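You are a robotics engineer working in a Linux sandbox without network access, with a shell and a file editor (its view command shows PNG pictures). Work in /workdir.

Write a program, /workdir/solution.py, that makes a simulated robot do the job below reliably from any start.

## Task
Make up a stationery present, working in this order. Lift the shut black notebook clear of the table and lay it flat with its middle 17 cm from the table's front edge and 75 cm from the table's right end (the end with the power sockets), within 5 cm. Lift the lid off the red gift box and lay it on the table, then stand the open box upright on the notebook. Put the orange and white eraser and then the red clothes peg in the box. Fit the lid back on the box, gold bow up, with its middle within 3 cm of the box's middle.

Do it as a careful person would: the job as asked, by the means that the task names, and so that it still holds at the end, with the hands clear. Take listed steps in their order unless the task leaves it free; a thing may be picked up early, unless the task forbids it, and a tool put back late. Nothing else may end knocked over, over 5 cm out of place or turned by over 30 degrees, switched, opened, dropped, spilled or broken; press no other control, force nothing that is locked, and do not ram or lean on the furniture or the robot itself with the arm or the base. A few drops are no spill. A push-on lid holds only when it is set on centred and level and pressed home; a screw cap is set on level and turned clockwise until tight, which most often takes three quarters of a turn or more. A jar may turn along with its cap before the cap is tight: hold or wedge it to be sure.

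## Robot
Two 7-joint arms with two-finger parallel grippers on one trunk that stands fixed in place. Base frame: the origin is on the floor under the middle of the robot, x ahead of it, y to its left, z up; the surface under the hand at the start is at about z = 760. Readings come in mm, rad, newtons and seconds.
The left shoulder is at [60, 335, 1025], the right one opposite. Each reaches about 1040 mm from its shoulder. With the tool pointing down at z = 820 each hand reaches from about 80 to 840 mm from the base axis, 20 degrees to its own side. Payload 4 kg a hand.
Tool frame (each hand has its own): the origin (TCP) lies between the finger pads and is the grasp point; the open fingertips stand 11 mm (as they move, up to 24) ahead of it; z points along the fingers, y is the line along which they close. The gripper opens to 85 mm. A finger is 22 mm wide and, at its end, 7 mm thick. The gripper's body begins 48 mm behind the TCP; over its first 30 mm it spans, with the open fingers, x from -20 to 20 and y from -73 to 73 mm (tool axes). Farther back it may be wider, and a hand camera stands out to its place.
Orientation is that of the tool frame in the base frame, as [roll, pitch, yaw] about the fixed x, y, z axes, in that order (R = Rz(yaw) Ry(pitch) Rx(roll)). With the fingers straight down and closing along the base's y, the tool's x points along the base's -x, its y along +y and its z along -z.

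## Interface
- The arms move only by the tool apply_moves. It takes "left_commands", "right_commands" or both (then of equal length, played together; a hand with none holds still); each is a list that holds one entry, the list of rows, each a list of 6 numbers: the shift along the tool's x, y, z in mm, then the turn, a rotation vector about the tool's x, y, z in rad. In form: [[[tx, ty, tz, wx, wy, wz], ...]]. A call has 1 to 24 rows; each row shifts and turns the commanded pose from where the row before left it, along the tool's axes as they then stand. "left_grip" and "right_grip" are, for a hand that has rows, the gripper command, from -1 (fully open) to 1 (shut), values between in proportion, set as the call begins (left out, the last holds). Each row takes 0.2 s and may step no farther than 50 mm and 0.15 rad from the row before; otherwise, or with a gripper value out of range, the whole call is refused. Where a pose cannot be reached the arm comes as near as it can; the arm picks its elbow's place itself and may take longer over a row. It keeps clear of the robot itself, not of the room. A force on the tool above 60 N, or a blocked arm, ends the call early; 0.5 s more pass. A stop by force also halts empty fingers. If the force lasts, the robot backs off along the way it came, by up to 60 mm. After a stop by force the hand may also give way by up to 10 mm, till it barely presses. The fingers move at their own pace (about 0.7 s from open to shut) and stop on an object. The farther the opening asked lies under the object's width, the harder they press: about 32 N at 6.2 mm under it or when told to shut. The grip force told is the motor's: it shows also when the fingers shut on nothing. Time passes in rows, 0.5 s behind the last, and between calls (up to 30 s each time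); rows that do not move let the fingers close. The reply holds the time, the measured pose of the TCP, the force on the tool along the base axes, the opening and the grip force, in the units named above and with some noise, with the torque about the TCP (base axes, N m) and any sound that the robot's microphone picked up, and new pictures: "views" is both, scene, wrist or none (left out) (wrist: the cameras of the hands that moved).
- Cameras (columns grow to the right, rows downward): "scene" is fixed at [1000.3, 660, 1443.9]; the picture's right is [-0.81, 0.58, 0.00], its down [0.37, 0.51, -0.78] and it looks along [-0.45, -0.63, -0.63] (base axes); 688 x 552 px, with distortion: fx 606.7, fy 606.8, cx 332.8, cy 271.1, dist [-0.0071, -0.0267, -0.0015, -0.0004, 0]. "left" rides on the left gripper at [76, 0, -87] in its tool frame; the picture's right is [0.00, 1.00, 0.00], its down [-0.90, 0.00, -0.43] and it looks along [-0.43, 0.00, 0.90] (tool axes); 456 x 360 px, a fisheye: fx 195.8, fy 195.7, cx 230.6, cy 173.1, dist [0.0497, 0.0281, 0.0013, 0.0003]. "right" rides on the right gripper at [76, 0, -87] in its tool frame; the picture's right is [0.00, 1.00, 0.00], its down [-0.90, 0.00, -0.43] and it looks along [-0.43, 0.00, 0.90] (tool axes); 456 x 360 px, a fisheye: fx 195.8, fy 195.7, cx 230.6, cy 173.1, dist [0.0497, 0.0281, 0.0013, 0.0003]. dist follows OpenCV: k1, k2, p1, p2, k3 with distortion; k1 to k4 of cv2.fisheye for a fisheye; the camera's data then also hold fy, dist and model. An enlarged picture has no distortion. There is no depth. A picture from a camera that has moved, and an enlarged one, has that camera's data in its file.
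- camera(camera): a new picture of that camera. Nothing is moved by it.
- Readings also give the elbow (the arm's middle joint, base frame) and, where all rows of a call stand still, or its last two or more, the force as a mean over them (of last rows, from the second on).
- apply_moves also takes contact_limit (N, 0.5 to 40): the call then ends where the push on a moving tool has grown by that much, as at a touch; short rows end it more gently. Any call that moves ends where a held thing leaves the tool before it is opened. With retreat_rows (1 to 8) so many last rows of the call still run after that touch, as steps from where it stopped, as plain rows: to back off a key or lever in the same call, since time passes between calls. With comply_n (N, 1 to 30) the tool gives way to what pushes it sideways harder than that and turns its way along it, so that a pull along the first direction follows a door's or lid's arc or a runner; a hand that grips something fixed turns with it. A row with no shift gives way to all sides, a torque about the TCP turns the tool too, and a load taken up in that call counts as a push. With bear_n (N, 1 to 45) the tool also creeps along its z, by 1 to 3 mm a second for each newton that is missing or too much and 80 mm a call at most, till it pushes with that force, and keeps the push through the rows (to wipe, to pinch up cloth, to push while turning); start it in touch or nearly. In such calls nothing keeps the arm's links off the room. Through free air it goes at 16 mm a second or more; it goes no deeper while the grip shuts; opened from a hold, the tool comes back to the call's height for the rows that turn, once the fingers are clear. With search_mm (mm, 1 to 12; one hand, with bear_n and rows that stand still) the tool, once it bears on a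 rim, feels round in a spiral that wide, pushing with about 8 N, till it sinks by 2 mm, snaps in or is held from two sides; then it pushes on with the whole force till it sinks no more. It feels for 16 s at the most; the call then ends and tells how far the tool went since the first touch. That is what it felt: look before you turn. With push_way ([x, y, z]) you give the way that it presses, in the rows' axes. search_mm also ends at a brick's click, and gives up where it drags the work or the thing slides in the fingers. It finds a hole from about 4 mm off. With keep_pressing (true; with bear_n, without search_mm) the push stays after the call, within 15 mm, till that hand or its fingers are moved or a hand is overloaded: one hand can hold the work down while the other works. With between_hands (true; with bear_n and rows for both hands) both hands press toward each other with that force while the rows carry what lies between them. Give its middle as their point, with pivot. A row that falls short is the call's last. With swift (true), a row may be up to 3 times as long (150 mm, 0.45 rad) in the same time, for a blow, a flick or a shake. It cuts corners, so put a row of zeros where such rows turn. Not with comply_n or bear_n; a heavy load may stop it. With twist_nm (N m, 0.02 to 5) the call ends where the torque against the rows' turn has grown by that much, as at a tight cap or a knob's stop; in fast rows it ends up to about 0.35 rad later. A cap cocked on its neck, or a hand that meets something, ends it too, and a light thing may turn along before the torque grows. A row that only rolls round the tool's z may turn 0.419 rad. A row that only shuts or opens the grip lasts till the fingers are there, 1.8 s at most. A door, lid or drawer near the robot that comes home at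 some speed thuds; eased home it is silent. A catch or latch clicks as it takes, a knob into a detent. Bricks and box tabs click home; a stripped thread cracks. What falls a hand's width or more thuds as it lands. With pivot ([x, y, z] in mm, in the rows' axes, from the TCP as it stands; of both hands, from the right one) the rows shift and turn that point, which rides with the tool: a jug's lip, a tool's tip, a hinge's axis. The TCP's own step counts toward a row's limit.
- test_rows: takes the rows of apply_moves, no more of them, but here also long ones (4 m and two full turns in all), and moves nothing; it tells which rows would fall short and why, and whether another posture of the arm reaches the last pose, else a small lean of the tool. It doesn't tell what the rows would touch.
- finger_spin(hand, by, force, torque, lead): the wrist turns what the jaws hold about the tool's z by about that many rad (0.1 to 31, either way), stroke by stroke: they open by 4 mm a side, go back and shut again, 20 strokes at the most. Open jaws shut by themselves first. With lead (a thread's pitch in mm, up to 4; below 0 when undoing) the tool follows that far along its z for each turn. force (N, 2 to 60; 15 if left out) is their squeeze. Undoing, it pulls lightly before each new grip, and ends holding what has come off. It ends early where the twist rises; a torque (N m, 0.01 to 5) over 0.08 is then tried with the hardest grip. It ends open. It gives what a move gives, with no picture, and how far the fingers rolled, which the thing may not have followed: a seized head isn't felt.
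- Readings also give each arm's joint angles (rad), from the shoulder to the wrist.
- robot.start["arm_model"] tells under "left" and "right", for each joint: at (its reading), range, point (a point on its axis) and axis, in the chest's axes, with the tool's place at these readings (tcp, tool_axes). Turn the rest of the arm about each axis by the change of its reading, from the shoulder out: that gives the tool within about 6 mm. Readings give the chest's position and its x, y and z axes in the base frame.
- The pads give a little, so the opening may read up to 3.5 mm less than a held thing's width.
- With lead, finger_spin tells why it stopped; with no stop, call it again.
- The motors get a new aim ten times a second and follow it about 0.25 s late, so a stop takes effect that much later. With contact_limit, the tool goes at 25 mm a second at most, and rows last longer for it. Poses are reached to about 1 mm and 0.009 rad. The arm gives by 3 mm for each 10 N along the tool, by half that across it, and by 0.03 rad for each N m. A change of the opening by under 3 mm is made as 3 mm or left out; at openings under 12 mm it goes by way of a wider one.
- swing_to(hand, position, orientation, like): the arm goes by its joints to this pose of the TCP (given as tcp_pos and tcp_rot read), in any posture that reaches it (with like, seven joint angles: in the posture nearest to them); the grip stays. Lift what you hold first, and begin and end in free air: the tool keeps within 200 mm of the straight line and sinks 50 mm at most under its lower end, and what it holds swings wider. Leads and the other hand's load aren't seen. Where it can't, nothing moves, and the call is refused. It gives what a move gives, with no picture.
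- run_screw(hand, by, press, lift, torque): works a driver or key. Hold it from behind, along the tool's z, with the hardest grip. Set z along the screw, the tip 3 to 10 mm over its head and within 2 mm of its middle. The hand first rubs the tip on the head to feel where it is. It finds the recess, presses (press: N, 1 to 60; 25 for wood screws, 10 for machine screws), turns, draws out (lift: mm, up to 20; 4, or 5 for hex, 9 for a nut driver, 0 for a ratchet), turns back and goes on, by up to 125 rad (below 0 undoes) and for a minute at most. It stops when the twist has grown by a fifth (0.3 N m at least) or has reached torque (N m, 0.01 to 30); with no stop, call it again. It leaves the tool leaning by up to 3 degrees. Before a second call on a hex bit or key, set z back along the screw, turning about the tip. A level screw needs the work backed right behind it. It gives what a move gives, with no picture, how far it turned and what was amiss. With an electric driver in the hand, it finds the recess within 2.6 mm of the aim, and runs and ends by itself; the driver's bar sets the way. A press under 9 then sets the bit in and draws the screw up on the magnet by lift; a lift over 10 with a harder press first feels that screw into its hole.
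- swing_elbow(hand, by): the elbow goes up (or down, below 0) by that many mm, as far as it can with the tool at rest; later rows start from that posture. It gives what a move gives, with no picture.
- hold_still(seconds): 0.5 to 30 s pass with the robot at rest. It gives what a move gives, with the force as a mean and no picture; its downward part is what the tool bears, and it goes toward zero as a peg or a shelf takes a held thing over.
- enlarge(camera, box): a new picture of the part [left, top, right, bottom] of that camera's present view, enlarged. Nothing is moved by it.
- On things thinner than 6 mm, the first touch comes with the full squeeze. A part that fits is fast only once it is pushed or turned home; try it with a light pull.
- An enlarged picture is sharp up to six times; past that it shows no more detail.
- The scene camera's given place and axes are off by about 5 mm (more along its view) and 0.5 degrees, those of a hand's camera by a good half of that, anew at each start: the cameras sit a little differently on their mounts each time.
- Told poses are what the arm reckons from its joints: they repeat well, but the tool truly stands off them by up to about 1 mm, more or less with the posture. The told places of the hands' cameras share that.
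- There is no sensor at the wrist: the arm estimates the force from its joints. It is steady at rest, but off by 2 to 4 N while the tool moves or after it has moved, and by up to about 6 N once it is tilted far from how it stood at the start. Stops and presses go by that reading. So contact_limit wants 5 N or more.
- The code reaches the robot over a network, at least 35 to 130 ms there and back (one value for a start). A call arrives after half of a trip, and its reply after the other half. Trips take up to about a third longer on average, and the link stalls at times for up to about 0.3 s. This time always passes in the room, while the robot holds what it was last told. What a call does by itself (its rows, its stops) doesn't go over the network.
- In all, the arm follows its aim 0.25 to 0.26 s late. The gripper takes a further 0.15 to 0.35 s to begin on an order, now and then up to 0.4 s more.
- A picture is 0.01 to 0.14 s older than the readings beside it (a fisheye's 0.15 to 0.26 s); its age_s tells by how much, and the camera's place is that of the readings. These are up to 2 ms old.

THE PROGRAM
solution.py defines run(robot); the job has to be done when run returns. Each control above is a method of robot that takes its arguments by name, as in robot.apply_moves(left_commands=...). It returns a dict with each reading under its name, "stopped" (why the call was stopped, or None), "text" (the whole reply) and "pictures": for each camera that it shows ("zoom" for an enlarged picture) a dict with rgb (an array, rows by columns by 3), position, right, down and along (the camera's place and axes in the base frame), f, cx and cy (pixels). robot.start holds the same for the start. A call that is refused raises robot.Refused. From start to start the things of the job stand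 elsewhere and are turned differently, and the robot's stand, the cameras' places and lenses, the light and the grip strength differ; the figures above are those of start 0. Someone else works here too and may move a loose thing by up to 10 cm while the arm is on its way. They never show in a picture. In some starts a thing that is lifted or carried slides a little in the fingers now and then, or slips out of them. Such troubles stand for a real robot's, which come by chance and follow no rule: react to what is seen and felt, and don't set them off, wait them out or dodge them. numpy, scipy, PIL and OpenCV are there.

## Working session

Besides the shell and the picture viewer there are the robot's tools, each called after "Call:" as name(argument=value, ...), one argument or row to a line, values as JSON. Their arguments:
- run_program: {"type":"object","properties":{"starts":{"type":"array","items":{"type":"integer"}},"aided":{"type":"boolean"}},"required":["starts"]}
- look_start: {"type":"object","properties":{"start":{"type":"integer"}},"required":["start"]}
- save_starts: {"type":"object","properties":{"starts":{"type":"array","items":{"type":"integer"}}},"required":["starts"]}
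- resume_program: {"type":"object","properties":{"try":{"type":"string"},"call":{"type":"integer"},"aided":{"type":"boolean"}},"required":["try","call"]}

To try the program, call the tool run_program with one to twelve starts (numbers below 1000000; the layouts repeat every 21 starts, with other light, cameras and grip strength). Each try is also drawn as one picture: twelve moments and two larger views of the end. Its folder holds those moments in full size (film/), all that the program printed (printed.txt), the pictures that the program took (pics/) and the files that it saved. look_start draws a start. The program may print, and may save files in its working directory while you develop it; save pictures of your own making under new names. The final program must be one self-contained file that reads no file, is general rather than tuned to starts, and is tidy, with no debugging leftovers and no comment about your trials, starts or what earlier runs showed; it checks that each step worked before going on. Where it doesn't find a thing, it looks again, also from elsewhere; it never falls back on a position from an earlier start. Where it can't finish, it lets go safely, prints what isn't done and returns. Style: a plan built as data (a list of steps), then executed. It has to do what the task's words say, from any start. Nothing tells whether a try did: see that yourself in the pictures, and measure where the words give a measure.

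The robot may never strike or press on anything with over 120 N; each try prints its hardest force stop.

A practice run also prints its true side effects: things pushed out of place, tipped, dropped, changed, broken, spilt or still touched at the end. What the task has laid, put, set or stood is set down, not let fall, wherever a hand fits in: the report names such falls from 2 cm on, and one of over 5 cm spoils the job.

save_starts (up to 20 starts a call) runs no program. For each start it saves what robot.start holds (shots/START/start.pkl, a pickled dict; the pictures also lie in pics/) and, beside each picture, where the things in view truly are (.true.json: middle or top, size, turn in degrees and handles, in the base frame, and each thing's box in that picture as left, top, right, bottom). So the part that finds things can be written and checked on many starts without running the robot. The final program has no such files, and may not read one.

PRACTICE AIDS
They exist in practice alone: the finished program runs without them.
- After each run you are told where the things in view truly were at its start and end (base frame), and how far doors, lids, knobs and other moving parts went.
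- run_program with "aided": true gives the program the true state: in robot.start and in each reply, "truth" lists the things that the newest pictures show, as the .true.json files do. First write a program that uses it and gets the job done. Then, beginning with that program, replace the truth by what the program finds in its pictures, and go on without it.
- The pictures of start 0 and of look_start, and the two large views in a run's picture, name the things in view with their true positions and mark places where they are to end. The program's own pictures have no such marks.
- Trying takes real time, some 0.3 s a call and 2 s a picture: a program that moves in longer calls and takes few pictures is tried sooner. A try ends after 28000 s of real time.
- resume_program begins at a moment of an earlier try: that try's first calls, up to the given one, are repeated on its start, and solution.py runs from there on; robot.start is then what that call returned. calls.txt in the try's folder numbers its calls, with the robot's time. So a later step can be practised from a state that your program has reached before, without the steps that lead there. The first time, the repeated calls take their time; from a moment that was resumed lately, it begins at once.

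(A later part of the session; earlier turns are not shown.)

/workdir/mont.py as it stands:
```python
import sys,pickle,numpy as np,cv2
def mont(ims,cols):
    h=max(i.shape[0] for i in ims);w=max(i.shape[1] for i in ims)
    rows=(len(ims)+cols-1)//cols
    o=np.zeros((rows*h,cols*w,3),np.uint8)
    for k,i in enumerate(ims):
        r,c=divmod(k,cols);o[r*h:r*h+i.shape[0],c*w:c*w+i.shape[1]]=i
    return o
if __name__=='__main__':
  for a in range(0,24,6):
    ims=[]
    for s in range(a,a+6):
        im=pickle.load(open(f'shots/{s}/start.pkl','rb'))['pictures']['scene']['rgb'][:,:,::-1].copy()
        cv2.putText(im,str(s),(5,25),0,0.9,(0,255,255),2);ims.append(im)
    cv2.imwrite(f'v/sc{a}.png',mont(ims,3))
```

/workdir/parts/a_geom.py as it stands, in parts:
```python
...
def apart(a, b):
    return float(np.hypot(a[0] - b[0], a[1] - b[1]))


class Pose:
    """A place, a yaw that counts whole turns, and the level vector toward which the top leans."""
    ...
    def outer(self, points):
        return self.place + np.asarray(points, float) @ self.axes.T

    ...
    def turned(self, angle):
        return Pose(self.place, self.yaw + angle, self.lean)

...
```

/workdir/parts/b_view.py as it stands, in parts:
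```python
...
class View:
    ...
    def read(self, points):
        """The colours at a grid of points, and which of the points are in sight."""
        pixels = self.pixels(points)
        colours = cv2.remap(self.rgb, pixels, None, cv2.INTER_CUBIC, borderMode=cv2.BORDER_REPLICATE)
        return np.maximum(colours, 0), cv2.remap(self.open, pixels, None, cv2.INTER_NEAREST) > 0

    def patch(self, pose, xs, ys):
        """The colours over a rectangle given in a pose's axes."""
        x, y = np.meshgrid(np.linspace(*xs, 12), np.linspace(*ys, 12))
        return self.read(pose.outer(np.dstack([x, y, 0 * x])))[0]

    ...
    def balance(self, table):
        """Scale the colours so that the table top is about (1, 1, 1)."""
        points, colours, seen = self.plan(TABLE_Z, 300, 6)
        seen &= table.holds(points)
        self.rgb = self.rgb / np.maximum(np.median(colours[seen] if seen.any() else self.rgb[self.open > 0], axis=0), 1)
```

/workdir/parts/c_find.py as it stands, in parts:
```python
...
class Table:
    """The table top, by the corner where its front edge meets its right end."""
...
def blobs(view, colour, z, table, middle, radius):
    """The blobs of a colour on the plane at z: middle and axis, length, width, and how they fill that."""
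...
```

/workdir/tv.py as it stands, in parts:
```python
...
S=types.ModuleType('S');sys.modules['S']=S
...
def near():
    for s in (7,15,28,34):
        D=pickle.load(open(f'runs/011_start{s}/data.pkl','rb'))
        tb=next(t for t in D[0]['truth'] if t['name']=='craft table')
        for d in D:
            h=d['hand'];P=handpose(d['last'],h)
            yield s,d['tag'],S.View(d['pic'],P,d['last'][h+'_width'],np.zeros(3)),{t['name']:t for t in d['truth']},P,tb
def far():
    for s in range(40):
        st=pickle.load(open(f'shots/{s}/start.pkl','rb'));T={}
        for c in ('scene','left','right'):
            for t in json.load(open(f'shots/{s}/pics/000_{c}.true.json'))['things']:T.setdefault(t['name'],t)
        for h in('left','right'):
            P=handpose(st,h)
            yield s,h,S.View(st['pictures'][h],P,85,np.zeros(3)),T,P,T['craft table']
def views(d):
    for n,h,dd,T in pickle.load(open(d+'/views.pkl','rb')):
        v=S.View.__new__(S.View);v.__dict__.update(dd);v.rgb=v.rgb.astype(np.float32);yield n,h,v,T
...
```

```bash
cd /workdir && cat parts/e_job.py
```

```text
# ---------------------------------------------------------------- the job

GOAL = np.array([170.0, 750.0, 0.0])   # the notebook's middle, from the front edge and the right end
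SURE, HINT = 0.6, 0.25                 # scores of a sighting to act on, and of one worth a closer look
KNOT = np.array([0.0, 0.0, 14.5])      # the middle of the bow above the lid's top
BOW_TWIST = 0.1                        # the bow stands a little askew on the lid
BOX_INSIDE, BOX_FLOOR = 58.0, 4.0
LID_INSIDE = 62.3

# Poses of a hand, as x, y and its yaw toward its own side, from which the table is looked over.
LOOKOUTS = [("right", 420, -650, np.pi), ("right", 500, -500, QUARTER), ("right", 500, -240, QUARTER),
            ("left", 500, 130, QUARTER), ("left", 500, 400, QUARTER)]
MORE_LOOKOUTS = [("right", 520, -80, QUARTER), ("left", 520, 260, QUARTER), ("right", 520, -370, QUARTER),
                 ("left", 520, 560, QUARTER), ("right", 480, -760, QUARTER), ("right", 520, -200, np.pi),
                 ("left", 520, 200, np.pi), ("right", 380, -200, np.pi), ("left", 380, 200, np.pi)]

# Fitting the lid: how far the inside of its low corner stands outside the box's corner (both ways) and
# above the rim, its slope, and the length of a row. The corner is hooked over and then levelled.
HOOK_START = (5.0, 5.0, 12.0, 0.125)
HOOK_PATH = [((5.0, 5.0, -11.0, 0.125), 4.0), ((-2.0, 5.0, -11.0, 0.125), 2.0), ((-2.0, -2.0, -11.0, 0.125), 2.0),
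             ((-3.0, -3.0, -11.0, 0.125), 1.0), ((-4.5, -4.5, -11.0, 0.0), 1.5), ((-3.5, -3.5, -30.0, 0.0), 4.0)]


def require(condition, complaint):
    if not condition:
        raise Trouble(complaint)


def cheapest(choices, complaint):
    """The item of the lowest cost among (cost, item) pairs."""
    choices = list(choices)
    require(choices, complaint)
    return min(choices, key=lambda choice: choice[0])[1]


@dataclass(frozen=True)
class EdgeHold:
    """The notebook between the fingertips of both hands, by its short or by its long edges."""
    book: Pose      # its yaw runs from the right hand to the left
    half: float     # from the middle to the edges that are held
    angle: float    # from the notebook's length to that yaw
    opening = 60.0
    lean = 0.2
    approach = 13.0  # the gap beside the edges while the fingers come down
    force = 16.0

    def hands(self, book, gap):
        """Both hands' poses with this gap to the edges, leaning outward, their cameras toward the right."""
        along, reach = heading(book.yaw), fingertip_reach(self.opening)
        span = self.half + gap + 11 * np.cos(self.lean) + reach * np.sin(self.lean)
        rise = 1.5 - NOTEBOOK.height + reach * np.cos(self.lean) + 11 * np.sin(self.lean)
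        return {hand: Pose(book.place + side * span * along + rise * UP, book.yaw + (side - 1) * np.pi,
                           side * self.lean * along) for hand, side in SIDE.items()}


class Job:
    """What is known of the table and the things on it, and the skills that the plan calls on."""

    def __init__(self, robot):
        self.arms = Arms(robot)
        self.table = None
        self.known = {}   # thing: its pose when last seen
        self.taken = {}   # hand: what it holds, with that thing's pose and its own at the taking
        self.packed = {}  # thing in the box: its place in the box's axes

    # ------------------------------------------------------------ looking

    def make_way_for(self, hand):
        self.arms.park(next(other for other in SIDE if other != hand))

    def hand_for(self, thing, place):
        if SIDE[thing.hand] * place[1] > -230:
            return thing.hand
        return next(other for other in SIDE if other != thing.hand)

    def look(self, hand):
        view = self.arms.view(hand)
        if self.table:
            view.balance(self.table)
        return view

    def look_out(self, hand, x, y, yaw):
        self.make_way_for(hand)
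        self.arms.travel(hand, Pose([x, y, 1030], SIDE[hand] * yaw), opening=85)
        return self.look(hand)

    def look_at(self, hand, place, yaw=QUARTER, distance=190.0):
        pose = viewpoint(hand, place, SIDE[hand] * yaw, distance)
        require(pose, "that place is out of reach")
        self.make_way_for(hand)
        self.arms.travel(hand, pose, opening=None if hand in self.taken else 60)
        return self.look(hand)

    def best(self, thing, view, middle, radius):
        return next(iter(thing.sightings(view, self.table, middle, radius)), Sighting(None, 0.0))

    def leads(self, thing):
        """Places worth a close look: where the thing was, then what shows from one lookout after another."""
        last = self.known.pop(thing, None)
        if last:
            yield last.place
        near = last.place if last else shoulder(thing.hand)
        for lookouts in (LOOKOUTS, MORE_LOOKOUTS):
            for lookout in sorted(lookouts, key=lambda spot: apart(spot[1:3], near)):
                view = self.look_out(*lookout)
                sighting = self.best(thing, view, view.origin, 350)
                if sighting.score > HINT:
                    yield sighting.pose.place

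    def locate(self, thing):
        """The thing's pose, as seen just now from close above."""
        for place in self.leads(thing):
            for _ in range(3):
                hand = self.hand_for(thing, place)
                if not viewpoint(hand, place, SIDE[hand] * QUARTER, 190.0):
                    break
                sighting = self.best(thing, self.look_at(hand, place), place, 120)
                if sighting.score < HINT:
                    break
                centred = apart(sighting.pose.place, place) < 20
                if centred and sighting.score > SURE:
                    self.known[thing] = sighting.pose
                    return sighting.pose
                if centred:
                    break
                place = sighting.pose.place
        raise Trouble(f"the {thing.name} is nowhere to be seen")

    def confirm(self, thing, hand, pose):
        """Look from where the hand stands whether the thing still lies as it did."""
        sighting = self.best(thing, self.look(hand), pose.place, 40)
        require(sighting.score > HINT, f"the {thing.name} is no longer there")
        self.known[thing] = sighting.pose
        require(apart(sighting.pose.place, pose.place) < 7, f"the {thing.name} has moved")

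    def clearance(self, pose, opening, but):
        """The least gap between a hand at this pose and the known things, but for some."""
        points, gaps = hand_points(pose, opening), [50.0]
        for thing, top in self.known.items():
            if thing not in but:
                local = top.inner(points)
                for length, width, rise in thing.blocks:
                    beyond = np.column_stack([np.abs(local[:, :2]) - (length, width), local[:, 2] - rise])
                    gaps.append((np.linalg.norm(np.maximum(beyond, 0), axis=1) + np.minimum(beyond.max(axis=1), 0)).min())
        return min(gaps)

    def free_spot(self, hand, wish, half):
        """The place nearest to a wished one with bare table all round it."""
        view = self.look_at(hand, np.array([*wish[:2], TABLE_Z]), distance=330.0)
        points, colours, seen = view.plan(TABLE_Z, 330, 3.0, wish)
        taken = np.where(seen, ~plain(blurred(colours, 0.7)), 0.05).astype(np.float32)
        crowding = sum(weight * cv2.blur(taken, (int(2 * reach / 3),) * 2, borderType=cv2.BORDER_REPLICATE)
                       for reach, weight in ((half + 12, 10.0), (half + 45, 1.0)))
        cost = crowding + np.linalg.norm(points[..., :2] - wish[:2], axis=2) / 8000
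        cost[~self.table.holds(points, half + 20) | (np.linalg.norm(points - shoulder(hand), axis=2) > 700)] = np.inf
        return points[np.unravel_index(cost.argmin(), cost.shape)]

    def survey(self):
        """Find the table's edges, and roughly where the things are."""
        for hand, side in SIDE.items():
            self.arms.swing(hand, Pose([400, 330 * side, 1050], side * QUARTER))
        views = [self.look_out(*lookout) for lookout in LOOKOUTS]
        self.table = find_table(views)
        for lookout in MORE_LOOKOUTS:
            if not self.table:
                views.append(self.look_out(*lookout))
                self.table = find_table(views)
        require(self.table, "the table's edges are not to be seen")
        for view in views:
            view.balance(self.table)
        for thing in (NOTEBOOK, LID, ERASER, PEG):
            sighting = max((self.best(thing, view, view.origin, 330) for view in views), key=lambda s: s.score)
            if sighting.score > HINT:
                self.known[thing] = sighting.pose

    def calibrate(self, thing):
        """Work out how the camera sits on its hand, from looks at one thing with the hand turned three ways."""
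        place = self.locate(thing).place
        hand = self.hand_for(thing, place)
        level = TABLE_Z + thing.height + min(thing.footings, key=lambda f: abs(f - thing.footing(self.known[thing])))
        rows, sides = [], []
        for yaw in (QUARTER, np.pi, 3 * QUARTER):
            sighting = self.best(thing, self.look_at(hand, place, yaw), place, 20)
            require(sighting.score > SURE, f"the {thing.name} has moved")
            rows.append(np.hstack([self.arms.pose(hand).axes, -np.eye(3)[:, :2]]))
            sides.append(level * UP - sighting.pose.place)
        rows, sides = np.vstack(rows), np.concatenate(sides)
        solution = np.linalg.lstsq(rows, sides, rcond=None)[0]
        require(np.abs(rows @ solution - sides).max() < 4 and np.abs(solution[:3]).max() < 14, f"the {thing.name} has moved")
        self.arms.mount_error[hand] += solution[:3]
        self.known[thing] = Pose([*solution[3:], level], sighting.pose.yaw)

    # ------------------------------------------------------------ taking and setting down

    def take(self, hand, thing, pose, grasp, opening, widths):
        """Come down on a thing from above, with a last look on the way, and grip it."""
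        self.make_way_for(hand)
        self.arms.travel(hand, grasp.at_height(max(TRAVEL_Z, grasp.place[2] + 55)), opening)
        self.confirm(thing, hand, pose)
        short = self.arms.lower(hand, grasp.place[2])
        require(short < 6, f"the fingers met something on their way to the {thing.name}")
        width = self.arms.grip(hand, 0)
        require(widths[0] < width < widths[1], f"the fingers did not close on the {thing.name}")
        self.taken[hand] = (thing, pose, self.arms.aim[hand])

    def carry(self, hand, target, step=25.0):
        width = self.arms.opening(hand)
        self.arms.go({hand: target}, step)
        require(self.arms.opening(hand) > 0.5 * width, "what was held has slipped out")

    def set_down(self, hand, z, spread, leeway=12.0):
        """Lower what is held until it rests, expected at hand height z, and let go."""
        short = self.arms.lower(hand, z - 6) - 6
        require(short < leeway, "something is in the way of setting it down")
        self.let_go(hand, spread)

    def let_go(self, hand, spread):
        self.arms.grip(hand, self.arms.opening(hand) + spread)
        thing, pose, grasp = self.taken.pop(hand)
        self.known[thing] = pose.carried(grasp, self.arms.aim[hand])
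        self.arms.rise(hand, z=max(TRAVEL_Z, self.arms.aim[hand].place[2] + 45))

    def recover(self):
        """Put back whatever is still held, and raise the hands."""
        arms = self.arms
        for hand, (thing, pose, origin) in list(self.taken.items()):
            if arms.opening(hand) > 1:
                height = max(TRAVEL_Z + 15, arms.aim[hand].place[2])
                arms.move({hand: arms.aim[hand].at_height(height)}, 10.0)
                arms.move({hand: origin.at_height(height)}, 25.0)
                arms.lower(hand, origin.place[2] - 3)
            self.let_go(hand, 14)
            self.known[thing] = self.known[thing].at_height(pose.place[2])
        for hand in SIDE:
            if arms.aim[hand].place[2] < TRAVEL_Z - 3:
                if arms.opening(hand) < 30:
                    arms.grip(hand, arms.opening(hand) + 8)
                arms.move({hand: arms.aim[hand].at_height(TRAVEL_Z)}, 15.0)

    # ------------------------------------------------------------ the notebook

    def holds_for(self, book):
        """The ways in which both hands can take the notebook at this pose between them, the best first."""
        holds = [EdgeHold(book.turned(QUARTER + wrap(book.yaw + angle - QUARTER, np.pi) - book.yaw), half, angle)
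                 for angle, half in ((0.0, 75.0), (QUARTER, 55.0))]
        return [hold for hold in holds if abs(hold.book.yaw - QUARTER) < 0.9 and self.is_free(hold, hold.book)]

    def is_free(self, hold, book):
        return all(reachable(hand, pose, pose.at_height(TRAVEL_Z)) and self.clearance(pose, hold.opening, [NOTEBOOK]) > 6
                   for gap in (0.0, hold.approach) for hand, pose in hold.hands(book, gap).items())

    def slide_notebook(self, book):
        """Draw the notebook under two fingertips to the nearest place where both hands can get at its edges."""
        arms, corner = self.arms, self.table.corner
        hand = self.hand_for(NOTEBOOK, book.place)
        spots = [corner.outer([depth, GOAL[1] - back, NOTEBOOK.height]) for depth in (95, 125) for back in range(0, 260, 25)]
        end = cheapest(((apart(spot, book.place), spot) for spot in spots
                        if all(self.holds_for(Pose(spot + (0, shift, 0), book.yaw)) for shift in (-25, 15))),
                       "there is no place at which both hands reach the notebook")
        yaw = min(windings(hand, book.yaw + QUARTER, np.pi), key=lambda y: abs(y - SIDE[hand] * 2.0))
        touch = Pose([*book.place[:2], TABLE_Z + NOTEBOOK.height + fingertip_reach(66)], yaw)
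        self.make_way_for(hand)
        arms.travel(hand, touch, opening=66)
        require(0 < arms.lower(hand, touch.place[2] - 9) < 13, "the fingertips did not come down on the notebook")
        first = arms.aim[hand]
        last = Pose([*end[:2], first.place[2]], first.yaw)
        bend = first.toward(last, 0.25)
        bend = bend.shifted(heading(corner.yaw) * ((last.place - bend.place) @ heading(corner.yaw)))
        path = [first] * 5 + line(first, bend, row_count(first, bend, 12)) + line(bend, last, row_count(bend, last, 12))
        arms.follow({hand: path}, bear_n=14, keep_pressing=True)
        self.known[NOTEBOOK] = book.carried(first, arms.pose(hand).at_height(first.place[2]))
        arms.move({hand: arms.aim[hand].shifted(35 * UP)}, 10.0)
        arms.rise(hand)

    def lay_notebook(self):
        """Lift the notebook between the fingertips of both hands and lay it at its place."""
        arms, corner = self.arms, self.table.corner
        for _ in range(4):
            seen = self.locate(NOTEBOOK)
            book = Pose(seen.place, seen.yaw).at_height(TABLE_Z + NOTEBOOK.height)
            holds = self.holds_for(book)
            if holds:
                break
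            self.slide_notebook(book)
        require(holds, "the notebook will not slide to where both hands reach it")
        hold, book = holds[0], holds[0].book
        goals = [(np.hypot(x, y), Pose(corner.outer(GOAL + (x, y, NOTEBOOK.height)), corner.yaw + QUARTER))
                 for x, y in product((0, -12, 12, -24, 24), repeat=2)]
        goal = cheapest(((cost, pose) for cost, pose in goals if self.is_free(hold, pose)), "the notebook's place is not free")

        arms.rise(*SIDE)
        arms.go({hand: pose.at_height(TRAVEL_Z) for hand, pose in hold.hands(book, hold.approach).items()}, opening=hold.opening)
        require(not arms.move(hold.hands(book, hold.approach), 8.0, rest=3, contact_limit=7),
                "the fingers met something beside the notebook")
        unloaded = arms.force("left") - arms.force("right")

        def squeeze():
            return (arms.force("left") - arms.force("right") - unloaded) @ heading(book.yaw) / 2

        gap = hold.approach
        try:
            while gap > -16 and squeeze() < hold.force - 2:
                gap = min(gap, 0.0) - max(1.5, 0.45 * (hold.force - squeeze()))
                arms.move(hold.hands(book, gap), 2.0, rest=3)
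            for end, step in ((book.shifted(55 * UP), 8.0), (goal.shifted(55 * UP), 12.0), (goal, 6.0)):
                require(squeeze() > hold.force / 2, "the notebook is not between the hands")
                path = [hold.hands(pose, gap) for pose in line(book, end, row_count(book, end, step)) + [end] * 3]
                book = end
                stopped = arms.follow({hand: [poses[hand] for poses in path] for hand in SIDE})
                require(not stopped, stopped)
        finally:
            lift = arms.aim["left"].place[2] - hold.hands(goal, 0.0)["left"].place[2]
            if lift > 3:
                arms.move({hand: arms.aim[hand].shifted(-lift * UP) for hand in SIDE}, 6.0, contact_limit=10)
            arms.move({hand: arms.aim[hand].shifted(side * (7 - gap) * heading(book.yaw)) for hand, side in SIDE.items()}, 3.0)
            self.known[NOTEBOOK] = book.turned(-hold.angle).at_height(TABLE_Z + NOTEBOOK.height)
        arms.rise(*SIDE)

    def notebook_is_laid(self):
        book = self.locate(NOTEBOOK)
        return apart(self.table.corner.inner(book.place), GOAL) < 38 and abs(NOTEBOOK.footing(book)) < 6

    # ------------------------------------------------------------ the lid and the box

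    def take_lid(self, lid):
        """Grip the bow, with the hand leaning along it so that the arm reaches farther across the table."""
        hand = self.hand_for(LID, lid.place)
        choices = []
        for yaw, lean in product(windings(hand, lid.yaw + BOW_TWIST, np.pi), (0.22, 0.1, 0.0, -0.15)):
            frame = Pose(lid.outer(KNOT), yaw, lid.lean + lean * heading(yaw)[:2])
            grasp = Pose(frame.outer(14 * UP), yaw, frame.lean)
            if reachable(hand, grasp, grasp.shifted(60 * UP)) and self.clearance(grasp, 45, [LID]) > 3:
                choices.append((abs(yaw - SIDE[hand] * QUARTER) - 20 * lean, grasp))
        grasp = cheapest(choices, "the lid's bow cannot be reached")
        self.take(hand, LID, lid, grasp, 45, (12, 26))
        return hand, grasp, lid.turned(grasp.yaw - lid.yaw - wrap(grasp.yaw - lid.yaw, np.pi))

    def lay_lid_aside(self):
        lid = self.settled(LID)
        hand = self.hand_for(LID, lid.place)
        spot = self.free_spot(hand, lid.place + (-40, 200 * SIDE[hand], 0), 65)
        hand, grasp, lid = self.take_lid(lid)
        if LID.footing(lid) > 20:
            self.known[BOX] = Pose(lid.place - 2 * UP, lid.yaw)
        laid = Pose(spot + LID.height * UP, SIDE[hand] * QUARTER)
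        target = grasp.carried(lid, laid)
        self.carry(hand, grasp.shifted(45 * UP), 8.0)
        self.carry(hand, target.at_height(grasp.place[2] + 45))
        self.set_down(hand, target.place[2], 22)

    def settled(self, thing):
        """The thing's pose, taken as level on the nearest footing if it is close to that."""
        pose = self.locate(thing)
        footing = min(thing.footings, key=lambda f: abs(f - thing.footing(pose)))
        if abs(footing - thing.footing(pose)) < 4 and np.linalg.norm(pose.lean) < 0.1:
            self.known[thing] = Pose([*pose.place[:2], TABLE_Z + footing + thing.height], pose.yaw)
        return self.known[thing]

    def rests(self, thing, footing):
        return abs(thing.footing(self.settled(thing)) - footing) < 0.1 and not self.known[thing].lean.any()

    def lid_is_aside(self):
        return self.rests(LID, 0.0)

    def stand_box(self):
        """Pinch a wall of the open box and stand the box on the notebook."""
        box = self.settled(BOX)
        book = self.known[NOTEBOOK]
        hand = self.hand_for(BOX, box.place)
        stood = Pose([*book.place[:2], TABLE_Z + NOTEBOOK.height + BOX.height], box.yaw + wrap(book.yaw - box.yaw, QUARTER))
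        choices = []
        for yaw, wall, lean in product(windings(hand, box.yaw, QUARTER), (-1, 1), (0.0, 0.15, -0.15)):
            frame = Pose(box.place, yaw, box.lean)
            grasp = Pose(frame.outer([0, wall * (BOX_INSIDE + 1.3), -3]), yaw, box.lean + lean * heading(yaw)[:2])
            target = grasp.carried(box, stood)
            if (reachable(hand, grasp, grasp.at_height(TRAVEL_Z), target, target.at_height(TRAVEL_Z))
                    and self.clearance(grasp, 30, [BOX, NOTEBOOK]) > 5):
                choices.append((abs(yaw - SIDE[hand] * QUARTER) + 2 * abs(lean) + apart(target.place, shoulder(hand)) / 500,
                                (grasp, target)))
        grasp, target = cheapest(choices, "no wall of the box can be reached")
        self.take(hand, BOX, box, grasp, 30, (0.7, 7))
        height = target.place[2] + 22
        self.carry(hand, grasp.at_height(height), 8.0)
        self.carry(hand, target.at_height(height), 20.0)
        self.set_down(hand, target.place[2], 24)

    def box_is_stood(self):
        return self.rests(BOX, NOTEBOOK.height) and apart(self.known[BOX].place, self.known[NOTEBOOK].place) < 18

    # ------------------------------------------------------------ the small things

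    def plan_grasp(self, hand, thing, pose):
        """The grip across a small thing that is in reach, clear of the others and leans the least."""
        width = 2 * thing.blocks[0][1]
        point = pose.outer([5, 0, 0]) if thing is PEG else pose.place
        choices = []
        for yaw, pitch, roll, gap in product(windings(hand, pose.yaw, np.pi), np.arange(-5, 6) * 0.1,
                                             (0.0, -0.15, 0.15, -0.3, 0.3, -0.45, 0.45), (20, 12)):
            frame = Pose([*point[:2], TABLE_Z + 6], yaw, (pitch * heading(yaw) + roll * heading(yaw + QUARTER))[:2])
            grasp = Pose(frame.outer((fingertip_reach(width) - 5) * UP), yaw, frame.lean)
            lowest = min(grasp.outer(finger_sections(w)[:, 0])[..., 2].min() for w in (width, width + gap))
            grasp = grasp.shifted((TABLE_Z + 1.5 - lowest) * UP)
            if reachable(hand, grasp, grasp.at_height(TRAVEL_Z)):
                camera_inward = max(0.0, -np.cos(yaw - self.table.corner.yaw))
                cost = abs(pitch) + 2 * abs(roll) + 0.01 * (20 - gap) + 0.2 * camera_inward + 0.02 * abs(yaw - SIDE[hand] * QUARTER)
                choices.append((cost, grasp, width + gap))
        for _, grasp, opening in sorted(choices, key=lambda choice: choice[0]):
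            if self.clearance(grasp, opening, [thing]) > 3:
                return grasp, opening
        raise Trouble(f"there is no room for the fingers at the {thing.name}")

    def plan_drop(self, hand, box, opening):
        """The hand's pose in the box: across a diagonal, toward the corner that is farthest from what lies there."""
        choices = []
        for yaw, side, offset, lean in product(windings(hand, box.yaw + QUARTER / 2, QUARTER), (-1, 1),
                                               (21, 17, 13, 8, 0), (0.14, 0.07, 0.0, -0.1)):
            corner = side * heading(yaw + QUARTER)
            spot = box.place + offset * corner - (BOX.height - BOX_FLOOR - 6) * UP
            frame = Pose(spot, yaw, -lean * corner)
            pose = Pose(frame.outer((fingertip_reach(opening) - 4) * UP), yaw, frame.lean)
            if reachable(hand, pose, pose.at_height(TRAVEL_Z + 10)):
                local = box.inner(hand_points(pose, opening))
                if np.abs(local[local[:, 2] < 3, :2]).max() < BOX_INSIDE - 4:
                    others = [box.outer(place) for place in self.packed.values()] or [box.place + (20, -20, 0)]
                    room = min(apart(spot, other) for other in others)
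                    choices.append((0.1 * abs(yaw - self.arms.aim[hand].yaw) + 3 * abs(lean) - room, pose))
        return cheapest(choices, "the inside of the box cannot be reached")

    def pack(self, thing):
        arms = self.arms
        pose = self.locate(thing)
        hand = self.hand_for(thing, pose.place)
        grasp, opening = self.plan_grasp(hand, thing, pose)
        self.take(hand, thing, pose, grasp, opening, (5, 27))
        self.carry(hand, grasp.at_height(TRAVEL_Z), 15.0)
        box = self.known[BOX]
        self.carry(hand, viewpoint(hand, box.place, SIDE[hand] * QUARTER, 175.0))
        sighting = self.best(BOX, self.look(hand), box.place, 110)
        require(sighting.score > SURE, "the box is no longer there")
        box = Pose([*sighting.pose.place[:2], box.place[2]], box.yaw + wrap(sighting.pose.yaw - box.yaw, QUARTER))
        drop = self.plan_drop(hand, box, arms.opening(hand) + 8)
        self.carry(hand, drop.at_height(TRAVEL_Z + 10))
        self.set_down(hand, drop.place[2], 8, leeway=17.0)

    def is_packed(self, thing):
        box = self.settled(BOX)
        view = self.look(self.hand_for(BOX, box.place))
        points, colours, seen = view.plan(box.place[2] - BOX.height + BOX_FLOOR + thing.height, 80, 1.0, box.place)
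        local = box.inner(points)
        shown = thing.colour(blurred(colours, 1.0), 0.12) & seen & (np.abs(local[..., :2]).max(axis=2) < BOX_INSIDE)
        if shown.sum() < 220:
            return False
        self.packed[thing] = local[shown].mean(axis=0)
        self.known.pop(thing, None)
        return True

    # ------------------------------------------------------------ closing the box

    def lid_in_hand(self, hand, expected):
        """The held lid's pose as the hand's camera sees it."""
        sighting = LID_OUTLINE.fit(self.look(hand), expected, (12.0, 7.0, 4.0, 2.5), slack=(3.0, 0.06))
        require(sighting.score > SURE, "the lid is not in the hand as it should be")
        return sighting.pose

    def fit_lid(self):
        arms, box = self.arms, self.known[BOX]
        hand, grasp, lid = self.take_lid(self.settled(LID))
        box = box.turned(SIDE[hand] * QUARTER + wrap(box.yaw, QUARTER) - box.yaw)
        way = np.sign(box.inner(shoulder(hand))) * (1, 1, 0)

        def hooked(out_x, out_y, rise, slope):
            frame = Pose(box.outer(way * (BOX_INSIDE + 2.5 + np.array([out_x, out_y, 0])) + rise * UP), box.yaw,
                         slope * (box.axes @ way))
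            return Pose(frame.outer(LID.height * UP - LID_INSIDE * way), frame.yaw, frame.lean)

        def held_at(pose):
            return grasp.carried(lid, pose)

        behind = Pose(box.outer([150, 0, LID.height + 22]), box.yaw)
        self.carry(hand, grasp.at_height(held_at(behind).place[2]), 15.0)
        self.carry(hand, held_at(behind))
        view = self.look(hand)
        view.cover(behind.outer(list(product((-68, 68), (-68, 68), (0, -LID.height)))))
        sighting = RIM_OUTLINE.fit(view, box, slack=(1.0, 0.005))
        require(sighting.score > SURE, "the box is no longer there")
        box = Pose([*sighting.pose.place[:2], box.place[2]], sighting.pose.yaw)

        self.carry(hand, held_at(hooked(*HOOK_START)).shifted(8 * UP), 20.0)
        lid, grasp = self.lid_in_hand(hand, lid.carried(grasp, arms.pose(hand))), arms.pose(hand)
        self.carry(hand, held_at(hooked(*HOOK_START)), 8.0)
        for waypoint, step in HOOK_PATH[:-1]:
            require(not arms.move({hand: held_at(hooked(*waypoint))}, step, contact_limit=7), "the lid caught on the rim")
        waypoint, step = HOOK_PATH[-1]
        arms.move({hand: held_at(hooked(*waypoint))}, step, rest=1, contact_limit=12)
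        require(lid.carried(grasp, arms.pose(hand)).place[2] < box.place[2] + 8, "the lid did not go home")
        self.let_go(hand, 22)

    def lid_is_fitted(self):
        return self.rests(LID, NOTEBOOK.height + 36.0) and apart(self.known[LID].place, self.known[BOX].place) < 20

    def clear_hands(self):
        for hand in SIDE:
            self.arms.park(hand)


# ---------------------------------------------------------------- the plan

@dataclass(frozen=True)
class Step:
    name: str
    act: callable
    check: callable = None
    tries: int = 5


PLAN = [
    Step("find the table", Job.survey, tries=2),
    Step("find the gift box", partial(Job.calibrate, thing=LID)),
    Step("find the notebook", partial(Job.calibrate, thing=NOTEBOOK)),
    Step("lift the notebook and lay it at its place", Job.lay_notebook, Job.notebook_is_laid),
    Step("lay the lid on the table", Job.lay_lid_aside, Job.lid_is_aside),
    Step("stand the box on the notebook", Job.stand_box, Job.box_is_stood),
    Step("put the eraser in the box", partial(Job.pack, thing=ERASER), partial(Job.is_packed, thing=ERASER)),
    Step("put the peg in the box", partial(Job.pack, thing=PEG), partial(Job.is_packed, thing=PEG)),
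    Step("fit the lid on the box", Job.fit_lid, Job.lid_is_fitted),
    Step("take the hands clear", Job.clear_hands),
]


def attempt(job, step, errors):
    """Try a step until its check bears it out. Returns whether it did."""
    for _ in range(step.tries):
        try:
            step.act(job)
            require(step.check is None or step.check(job), "the result is not as it should be")
            return True
        except errors as error:
            print(f"{step.name}: {error}")
            job.recover()
    return False


def run(robot):
    job, errors = Job(robot), (Trouble, robot.Refused)
    for index, step in enumerate(PLAN):
        if not attempt(job, step, errors):
            job.clear_hands()
            print("Not done: " + "; ".join(left.name for left in PLAN[index:-1]) + ".")
            return
    print("The present is made up.")
```

```bash
cd /workdir && cat build.sh dev/hook.py lg.py sv.py tv.py t2.py; ls runs shots | head -80
```

```text
#!/bin/sh
cd /workdir; cat parts/[a-z]_*.py > solution.py; [ "$1" = final ] || cat dev/hook.py >> solution.py; python3 -m py_compile solution.py


# ---- development hook
import pickle as _pk, traceback as _tb
_run, _attempt = run, attempt
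_LOG = open('log.txt', 'w'); _VIEWS = []
def _log(*a): print(*a, file=_LOG, flush=True)
_NAMES = {'notebook': 'notebook', 'gift box': 'gift box', 'lid': 'box lid', 'eraser': 'eraser', 'clothes peg': 'clothes peg'}
class _Spy:
    def __init__(s, r): s.r = r; s.start = r.start; s.Refused = r.Refused; s.n = 0; s.truth = {}; s.note(r.start)
    def note(s, rep):
        for t in rep.get('truth', []):
            if t['name'] in _NAMES.values():
                o = s.truth.get(t['name'])
                if o is None or np.abs(np.array(o['centre']) - t['centre']).max() > 1.5 or abs(o['yaw'] - t['yaw']) > 1 or abs(o['tilt'] - t['tilt']) > 1:
                    _log('      TRUE', t['name'], t['centre'], t['yaw'], t['tilt'], t['foot_top_z']); s.truth[t['name']] = t
    def __getattr__(s, name):
        def call(**k):
            rep = getattr(s.r, name)(**k); s.n += 1
            hs = [h for h in SIDE if h + '_commands' in k or k.get('hand') == h]
            if hs:
                _log('  %3d t%.0f' % (s.n, rep['time']), name[:5], {a: round(b, 2) for a, b in k.items() if isinstance(b, (int, float))},
                     *['%s %s F%s w%.1f' % (h[0], np.round(rep[h + '_tcp_pos']).astype(int), np.round(rep[h + '_ft_force']).astype(int), rep[h + '_width']) for h in hs],
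                     (rep['stopped'] or '')[:70], *[l[:160] for l in rep['text'].split('\n') if l and not l.startswith(('left', 'right', 'time', 'chest', 'stopped')) and 'pic' not in l])
            else: _log('  %3d' % s.n, name, k)
            s.note(rep)
            return rep
        return call
def attempt(job, step, errors):
    _log('==', step.name); ok = _attempt(job, step, errors); _log('== ->', ok, {h: np.round(e, 1) for h, e in job.arms.mount_error.items()}, job.table and np.round([*job.table.corner.place, job.table.corner.yaw * 57.3], 1)); return ok
_best, _fit, _view, _rec = Job.best, Outline.fit, Arms.view, Job.recover
def _fmt(s): return '%.2f' % s.score + (' %s yaw %.1f lean %s' % (np.round(s.pose.place, 1), np.degrees(s.pose.yaw), np.round(np.degrees(s.pose.lean), 1)) if s.pose else '')
def best(self, thing, view, middle, radius):
    s = _best(self, thing, view, middle, radius); _log('    see', thing.name, _fmt(s)); return s
def fit(self, view, guess, *a, **k):
    s = _fit(self, view, guess, *a, **k)
    if a or k: _log('    fit', _fmt(Sighting(guess, 0)), '->', _fmt(s))
    return s
def recover(self):
    _log('!! recover', _tb.format_exc().strip().split('\n')[-1]); _rec(self)
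def view(self, hand):
    v = _view(self, hand); _VIEWS.append((self.robot.n, hand, {**v.__dict__, 'rgb': v.rgb.astype(np.uint8), 'open': v.open.copy()}, dict(self.robot.truth))); return v
Job.best, Outline.fit, Arms.view, Job.recover = best, fit, view, recover
def run(robot):
    spy = _Spy(robot)
    try: _run(spy)
    finally:
        _pk.dump(_VIEWS, open('views.pkl', 'wb')); print('calls', spy.n)
import sys,glob,re
# lg.py RUNDIR-prefix section-substring
for d in sorted(glob.glob('runs/'+sys.argv[1]+'*')):
    on=False;print('#####',d)
    for l in open(d+'/log.txt'):
        if l.startswith('== ') and not l.startswith('== ->'):on=any(k in l for k in sys.argv[2:])
        if on and not re.search(r'camera \{|swing|== ->',l):print(re.sub(r" +"," ",l.rstrip().replace("'","").replace('apply ','').replace('.0,',',').replace('.0]',']').replace('_grip','').replace('contact_limit','cl').replace('<run_path>.Trouble','').replace('{} ',''))[:210])
from tv import *
# sv.py rundir n n n : show views by call number
ims=[]
for n,h,v,T in views('runs/'+sys.argv[1]):
    if str(n) in sys.argv[2:]:
        im=v.rgb[:,:,::-1].astype(np.uint8).copy();cv2.putText(im,f'{n} {h}',(5,20),0,.6,(0,255,255),2);ims.append(im)
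cv2.imwrite('v/a.png',mont(ims,min(3,len(ims))))
import pickle,json,glob,numpy as np,cv2,types,sys
from mont import mont
S=types.ModuleType('S');sys.modules['S']=S
exec(''.join(open(f).read() for f in sorted(glob.glob('parts/[a-z]_*.py'))),S.__dict__)
def handpose(r,h): return S.Pose.of(r[h+'_tcp_pos'],S.Rotation.from_euler('xyz',r[h+'_tcp_rot']).as_matrix()@S.FINGERS_DOWN)
def near():
    for s in (7,15,28,34):
        D=pickle.load(open(f'runs/011_start{s}/data.pkl','rb'))
        tb=next(t for t in D[0]['truth'] if t['name']=='craft table')
        for d in D:
            h=d['hand'];P=handpose(d['last'],h)
            yield s,d['tag'],S.View(d['pic'],P,d['last'][h+'_width'],np.zeros(3)),{t['name']:t for t in d['truth']},P,tb
def far():
    for s in range(40):
        st=pickle.load(open(f'shots/{s}/start.pkl','rb'));T={}
        for c in ('scene','left','right'):
            for t in json.load(open(f'shots/{s}/pics/000_{c}.true.json'))['things']:T.setdefault(t['name'],t)
        for h in('left','right'):
            P=handpose(st,h)
            yield s,h,S.View(st['pictures'][h],P,85,np.zeros(3)),T,P,T['craft table']
def views(d):
    for n,h,dd,T in pickle.load(open(d+'/views.pkl','rb')):
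        v=S.View.__new__(S.View);v.__dict__.update(dd);v.rgb=v.rgb.astype(np.float32);yield n,h,v,T
class AnyTable:
    def holds(s,p,m=0):return p[...,0]>400
from tv import *
import time,itertools
def TB(tb): return S.Table(S.Pose([tb['centre'][0]-430,tb['centre'][1]-820,760]))
R={'eraser':[[],[]],'clothes peg':[[],[]]}
for s,tag,v,T,P,tb in itertools.chain(near(),far()):
    v.balance(TB(tb))
    for n,f,z in(('eraser',S.find_erasers,771),('clothes peg',S.find_pegs,767)):
        if n not in T:continue
        c=np.array([*T[n]['centre'][:2],z]);vis=v.read(c+np.array([[[35,35,0],[-35,35,0],[35,-35,0],[-35,-35,0.]]]))[1].all() and S.apart(c,v.origin)<350
        A=sorted(f(v,z,TB(tb),v.origin,350),key=lambda a:-a.score)
        good=[a for a in A if S.apart(a.pose.place,c)<30];bad=[a for a in A if a not in good and a.score>.1]
        if good and (vis or tag in('er','peg')):
            a=good[0];R[n][0].append(round(a.score,2));e=np.degrees(S.wrap(a.pose.yaw-np.radians(T[n]['yaw'])))
            if tag in('er','peg') or a.score<.6 or 10<abs(e):print(s,tag,n,'%.2f'%a.score,np.round(a.pose.place-c,1),'%.0f'%e)
        for a in bad[:1]:print('  false',s,tag,n,'%.2f'%a.score,np.round(a.pose.place-tb['centre'])[:2])
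        if vis and not good:print('  MISS',s,tag,n,c,np.round(v.origin))
for n in R:print(n,len(R[n][0]),sorted(R[n][0])[:15])
runs:
003_start0
004_start0
005_start0
006_start0
007_start0
008_start0
009_start1
010_start1
011_start15
011_start28
011_start34
011_start7
012_start0
013_start1
013_start3
013_start7

shots:
0
1
10
11
12
13
14
15
16
17
18
19
2
20
21
22
23
24
25
26
27
28
29
3
30
31
32
33
34
35
36
37
38
39
4
5
6
7
8
9
```

```bash
cd /workdir && cat tab2.py; python3 tab2.py; nproc; free -g
```

```text
import json
for s in range(21):
    T={}
    for c in ['scene','left','right']:
        for t in json.load(open(f'shots/{s}/pics/000_{c}.true.json'))['things']:
            T.setdefault(t['name'],t)
    g=lambda n:(lambda t:'%4d %4d %4d'%(*t['centre'][:2],t['yaw']) if t else '   -    -    -')(T.get(n))
    tb=T['craft table']['centre']
    print('%2d'%s,'front %d end %d goal %d %d'%(tb[0]-430,tb[1]-820,tb[0]-260,tb[1]-70),'| nb',g('notebook'),'| box',g('gift box'),'| er',g('eraser'),'| peg',g('clothes peg'))
 0 front 415 end -870 goal 585 -120 | nb  565 -224   65 | box  680  100  -90 | er  721  -85  -98 | peg  606  443 -144
 1 front 365 end -920 goal 535 -170 | nb  465 -275  178 | box  630   50  -90 | er  709 -213   81 | peg  466  144   47
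 2 front 415 end -870 goal 585 -120 | nb  525 -372  114 | box  680  100  -90 | er  758 -190   65 | peg  447  336 -156
 3 front 365 end -920 goal 535 -170 | nb  517 -502  126 | box  630   50  -90 | er  692 -260   98 | peg  585  300 -155
 4 front 315 end -870 goal 485 -120 | nb  459 -276 -178 | box  580  100  -90 | er  608 -164   24 | peg  490  481  145
 5 front 365 end -870 goal 535 -120 | nb  499 -524 -125 | box  630  100  -90 | er  724 -159  -14 | peg  510   86   35
 6 front 365 end -820 goal 535 -70 | nb  467 -116  169 | box  630  150  -90 | er  725   28  -32 | peg  458  294  -22
 7 front 315 end -820 goal 485 -70 | nb  372 -101  157 | box  580  150  -90 | er  713  -25  -69 | peg  411  492  106
 8 front 415 end -870 goal 585 -120 | nb  584 -195  -47 | box  680  100  -90 | er  742 -122   41 | peg  558  170   35
 9 front 365 end -920 goal 535 -170 | nb  472 -198   76 | box  630   50  -90 | er  638 -300  122 | peg  515  316  -99
10 front 415 end -870 goal 585 -120 | nb  520 -219  141 | box  680  100  -90 | er  732 -180  108 | peg  467  387    0
11 front 365 end -920 goal 535 -170 | nb  547 -560 -163 | box  630   50  -90 | er  688 -173   74 | peg  511  179  164
12 front 365 end -820 goal 535 -70 | nb  551 -215  176 | box  630  150  -90 | er  735 -115  102 | peg  589  484 -127
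13 front 365 end -870 goal 535 -120 | nb  466 -199 -136 | box  630  100  -90 | er  705 -158   75 | peg  439  168  -46
14 front 365 end -870 goal 535 -120 | nb  483 -391   28 | box  630  100  -90 | er  718 -199 -113 | peg  516  235   99
15 front 415 end -870 goal 585 -120 | nb  554 -542  -77 | box  680  100  -90 | er  674 -283  -65 | peg  512  165  117
16 front 415 end -920 goal 585 -170 | nb  562 -287  111 | box  680   50  -90 | er  699 -338  146 | peg  539  117   42
17 front 415 end -820 goal 585 -70 | nb  515  -50  -95 | box  680  150  -90 | er  696 -227  146 | peg  582  465   12
18 front 365 end -870 goal 535 -120 | nb  443 -480   51 | box  630  100  -90 | er  696 -152  -72 | peg  456  443   21
19 front 365 end -920 goal 535 -170 | nb  485 -516   76 | box  630   50  -90 | er  704 -228  172 | peg  516   50 -134
20 front 365 end -820 goal 535 -70 | nb  421 -486    5 | box  630  150  -90 | er  742  -29   82 | peg  401  248   10
2
               total        used        free      shared  buff/cache   available
Mem:               3           0           3           0           0           3
Swap:              0           0           0
```

```bash
cd /workdir && cat > t6.py <<'EOF'
from tv import *
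import itertools
def TB(tb): return S.Table(S.Pose([tb['centre'][0]-430,tb['centre'][1]-820,760]))
def gen():
    for s,tag,v,T,P,tb in itertools.chain(near(),far()):
        v.balance(TB(tb)); yield (s,tag),v,T,TB(tb)
    for d in sorted(glob.glob('runs/01[2-9]*')):
        tb=S.Table(S.Pose([400,-800,760]))
        for n,h,v,T in views(d):
            v.balance(tb); yield (d[5:],n),v,T,tb
rows=[];nb=[]
for key,v,T,tb in gen():
    if 'notebook' in T and T['notebook']['foot_top_z'][0]<762:
        t=T['notebook'];p=S.Pose([*t['centre'][:2],773],np.radians(t['yaw']))
        if S.apart(p.place,v.origin)<330 and v.read(p.outer([[[50,50,0],[-50,50,0],[50,-50,0],[-50,-50,0]]]))[1].all() and S.apart(T.get('gift box',{'centre':[0,0]})['centre'],p.place)>150:
            c=v.patch(p,(-40,40),(-40,40));nb.append([np.median(f(c)) for f in(S.redness,S.yellowness,S.darkness)])
    if 'eraser' not in T: continue
    t=T['eraser'];p=S.Pose([*t['centre'][:2],771],np.radians(t['yaw']))
    if t['foot_top_z'][0]>762 or S.apart(p.place,v.origin)>300: continue
    for sl,l,w,f in list(S.blobs(v,S.orange,771,tb,p.place,30))[:1]:
        if S.apart(sl.place,p.place)>25: continue
        ends=sorted((sl,sl.turned(np.pi)),key=lambda e:-np.cos(e.yaw-p.yaw))
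        r=[]
        for e in ends:
            c=v.patch(e,(25,37),(-6,6))[...,2].mean();fl=[v.patch(e,(25,37),ys)[...,2].mean() for ys in((17,22),(-22,-17))];be=v.patch(e,(47,52),(-6,6))[...,2].mean()
            r+=[c,c/np.median(fl+[be])]
        rows.append((key,*np.round(r,2)))
nb=np.array(nb);print(len(nb),np.percentile(nb,[0,2,50,98,100],axis=0).round(2))
print(len(rows))
A=np.array([r[1:] for r in rows]);print(np.percentile(A,[0,5,50,95,100],axis=0).round(2))
for r in rows:
    if abs(r[1]/r[3]-1)<.15 or r[2]/r[4]<1.12 or r[1]<r[3]:print(r[0],*r[1:])
EOF
python3 t6.py
```

```text
83 [[-0.01 -0.05  0.14]
 [-0.   -0.04  0.19]
 [ 0.02  0.    0.83]
 [ 0.03  0.06  1.2 ]
 [ 0.04  0.06  1.21]]
92
[[0.38 0.45 0.59 0.62]
 [0.75 0.99 0.72 0.73]
 [1.38 1.38 0.9  0.91]
 [1.6  1.57 1.2  1.02]
 [1.71 2.12 1.3  2.24]]
(7, 'cal') 1.12 0.97 1.07 1.56
(7, 'box') 1.02 0.99 0.95 0.83
(28, 'box') 1.07 1.12 0.95 0.82
(34, 'er') 1.21 1.33 1.18 1.0
(10, 'right') 1.32 1.28 1.17 0.99
('012_start0', 130) 1.06 0.92 0.96 0.96
('013_start1', 24) 1.28 0.99 0.59 2.24
('013_start1', 34) 1.06 1.06 0.95 0.91
('013_start1', 86) 1.27 1.5 1.13 0.95
('013_start3', 8) 0.38 0.45 1.17 0.91
('013_start3', 58) 1.0 1.13 1.14 1.02
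('013_start7', 76) 0.55 0.53 0.91 0.98
('013_start7', 97) 0.78 2.12 0.94 0.85
('013_start7', 123) 0.87 1.33 0.78 0.85
('013_start7', 133) 0.76 1.5 0.75 0.87
('013_start7', 135) 0.76 1.38 0.8 0.89
('013_start7', 139) 0.74 1.4 0.8 0.9
('013_start7', 143) 0.78 1.38 0.8 0.89
('013_start7', 147) 0.74 1.37 0.81 0.9
('013_start7', 155) 0.76 1.37 0.8 0.89
('013_start7', 159) 0.75 1.37 0.81 0.9
('013_start7', 173) 0.89 1.01 0.85 0.9
('013_start7', 175) 0.77 1.37 0.81 0.89
('013_start7', 179) 0.75 1.41 0.8 0.9
('013_start7', 183) 0.8 1.44 0.78 0.87
('013_start7', 185) 0.76 1.37 0.8 0.89
('013_start7', 189) 0.75 1.39 0.81 0.9
('013_start7', 193) 0.81 1.49 0.79 0.88
```

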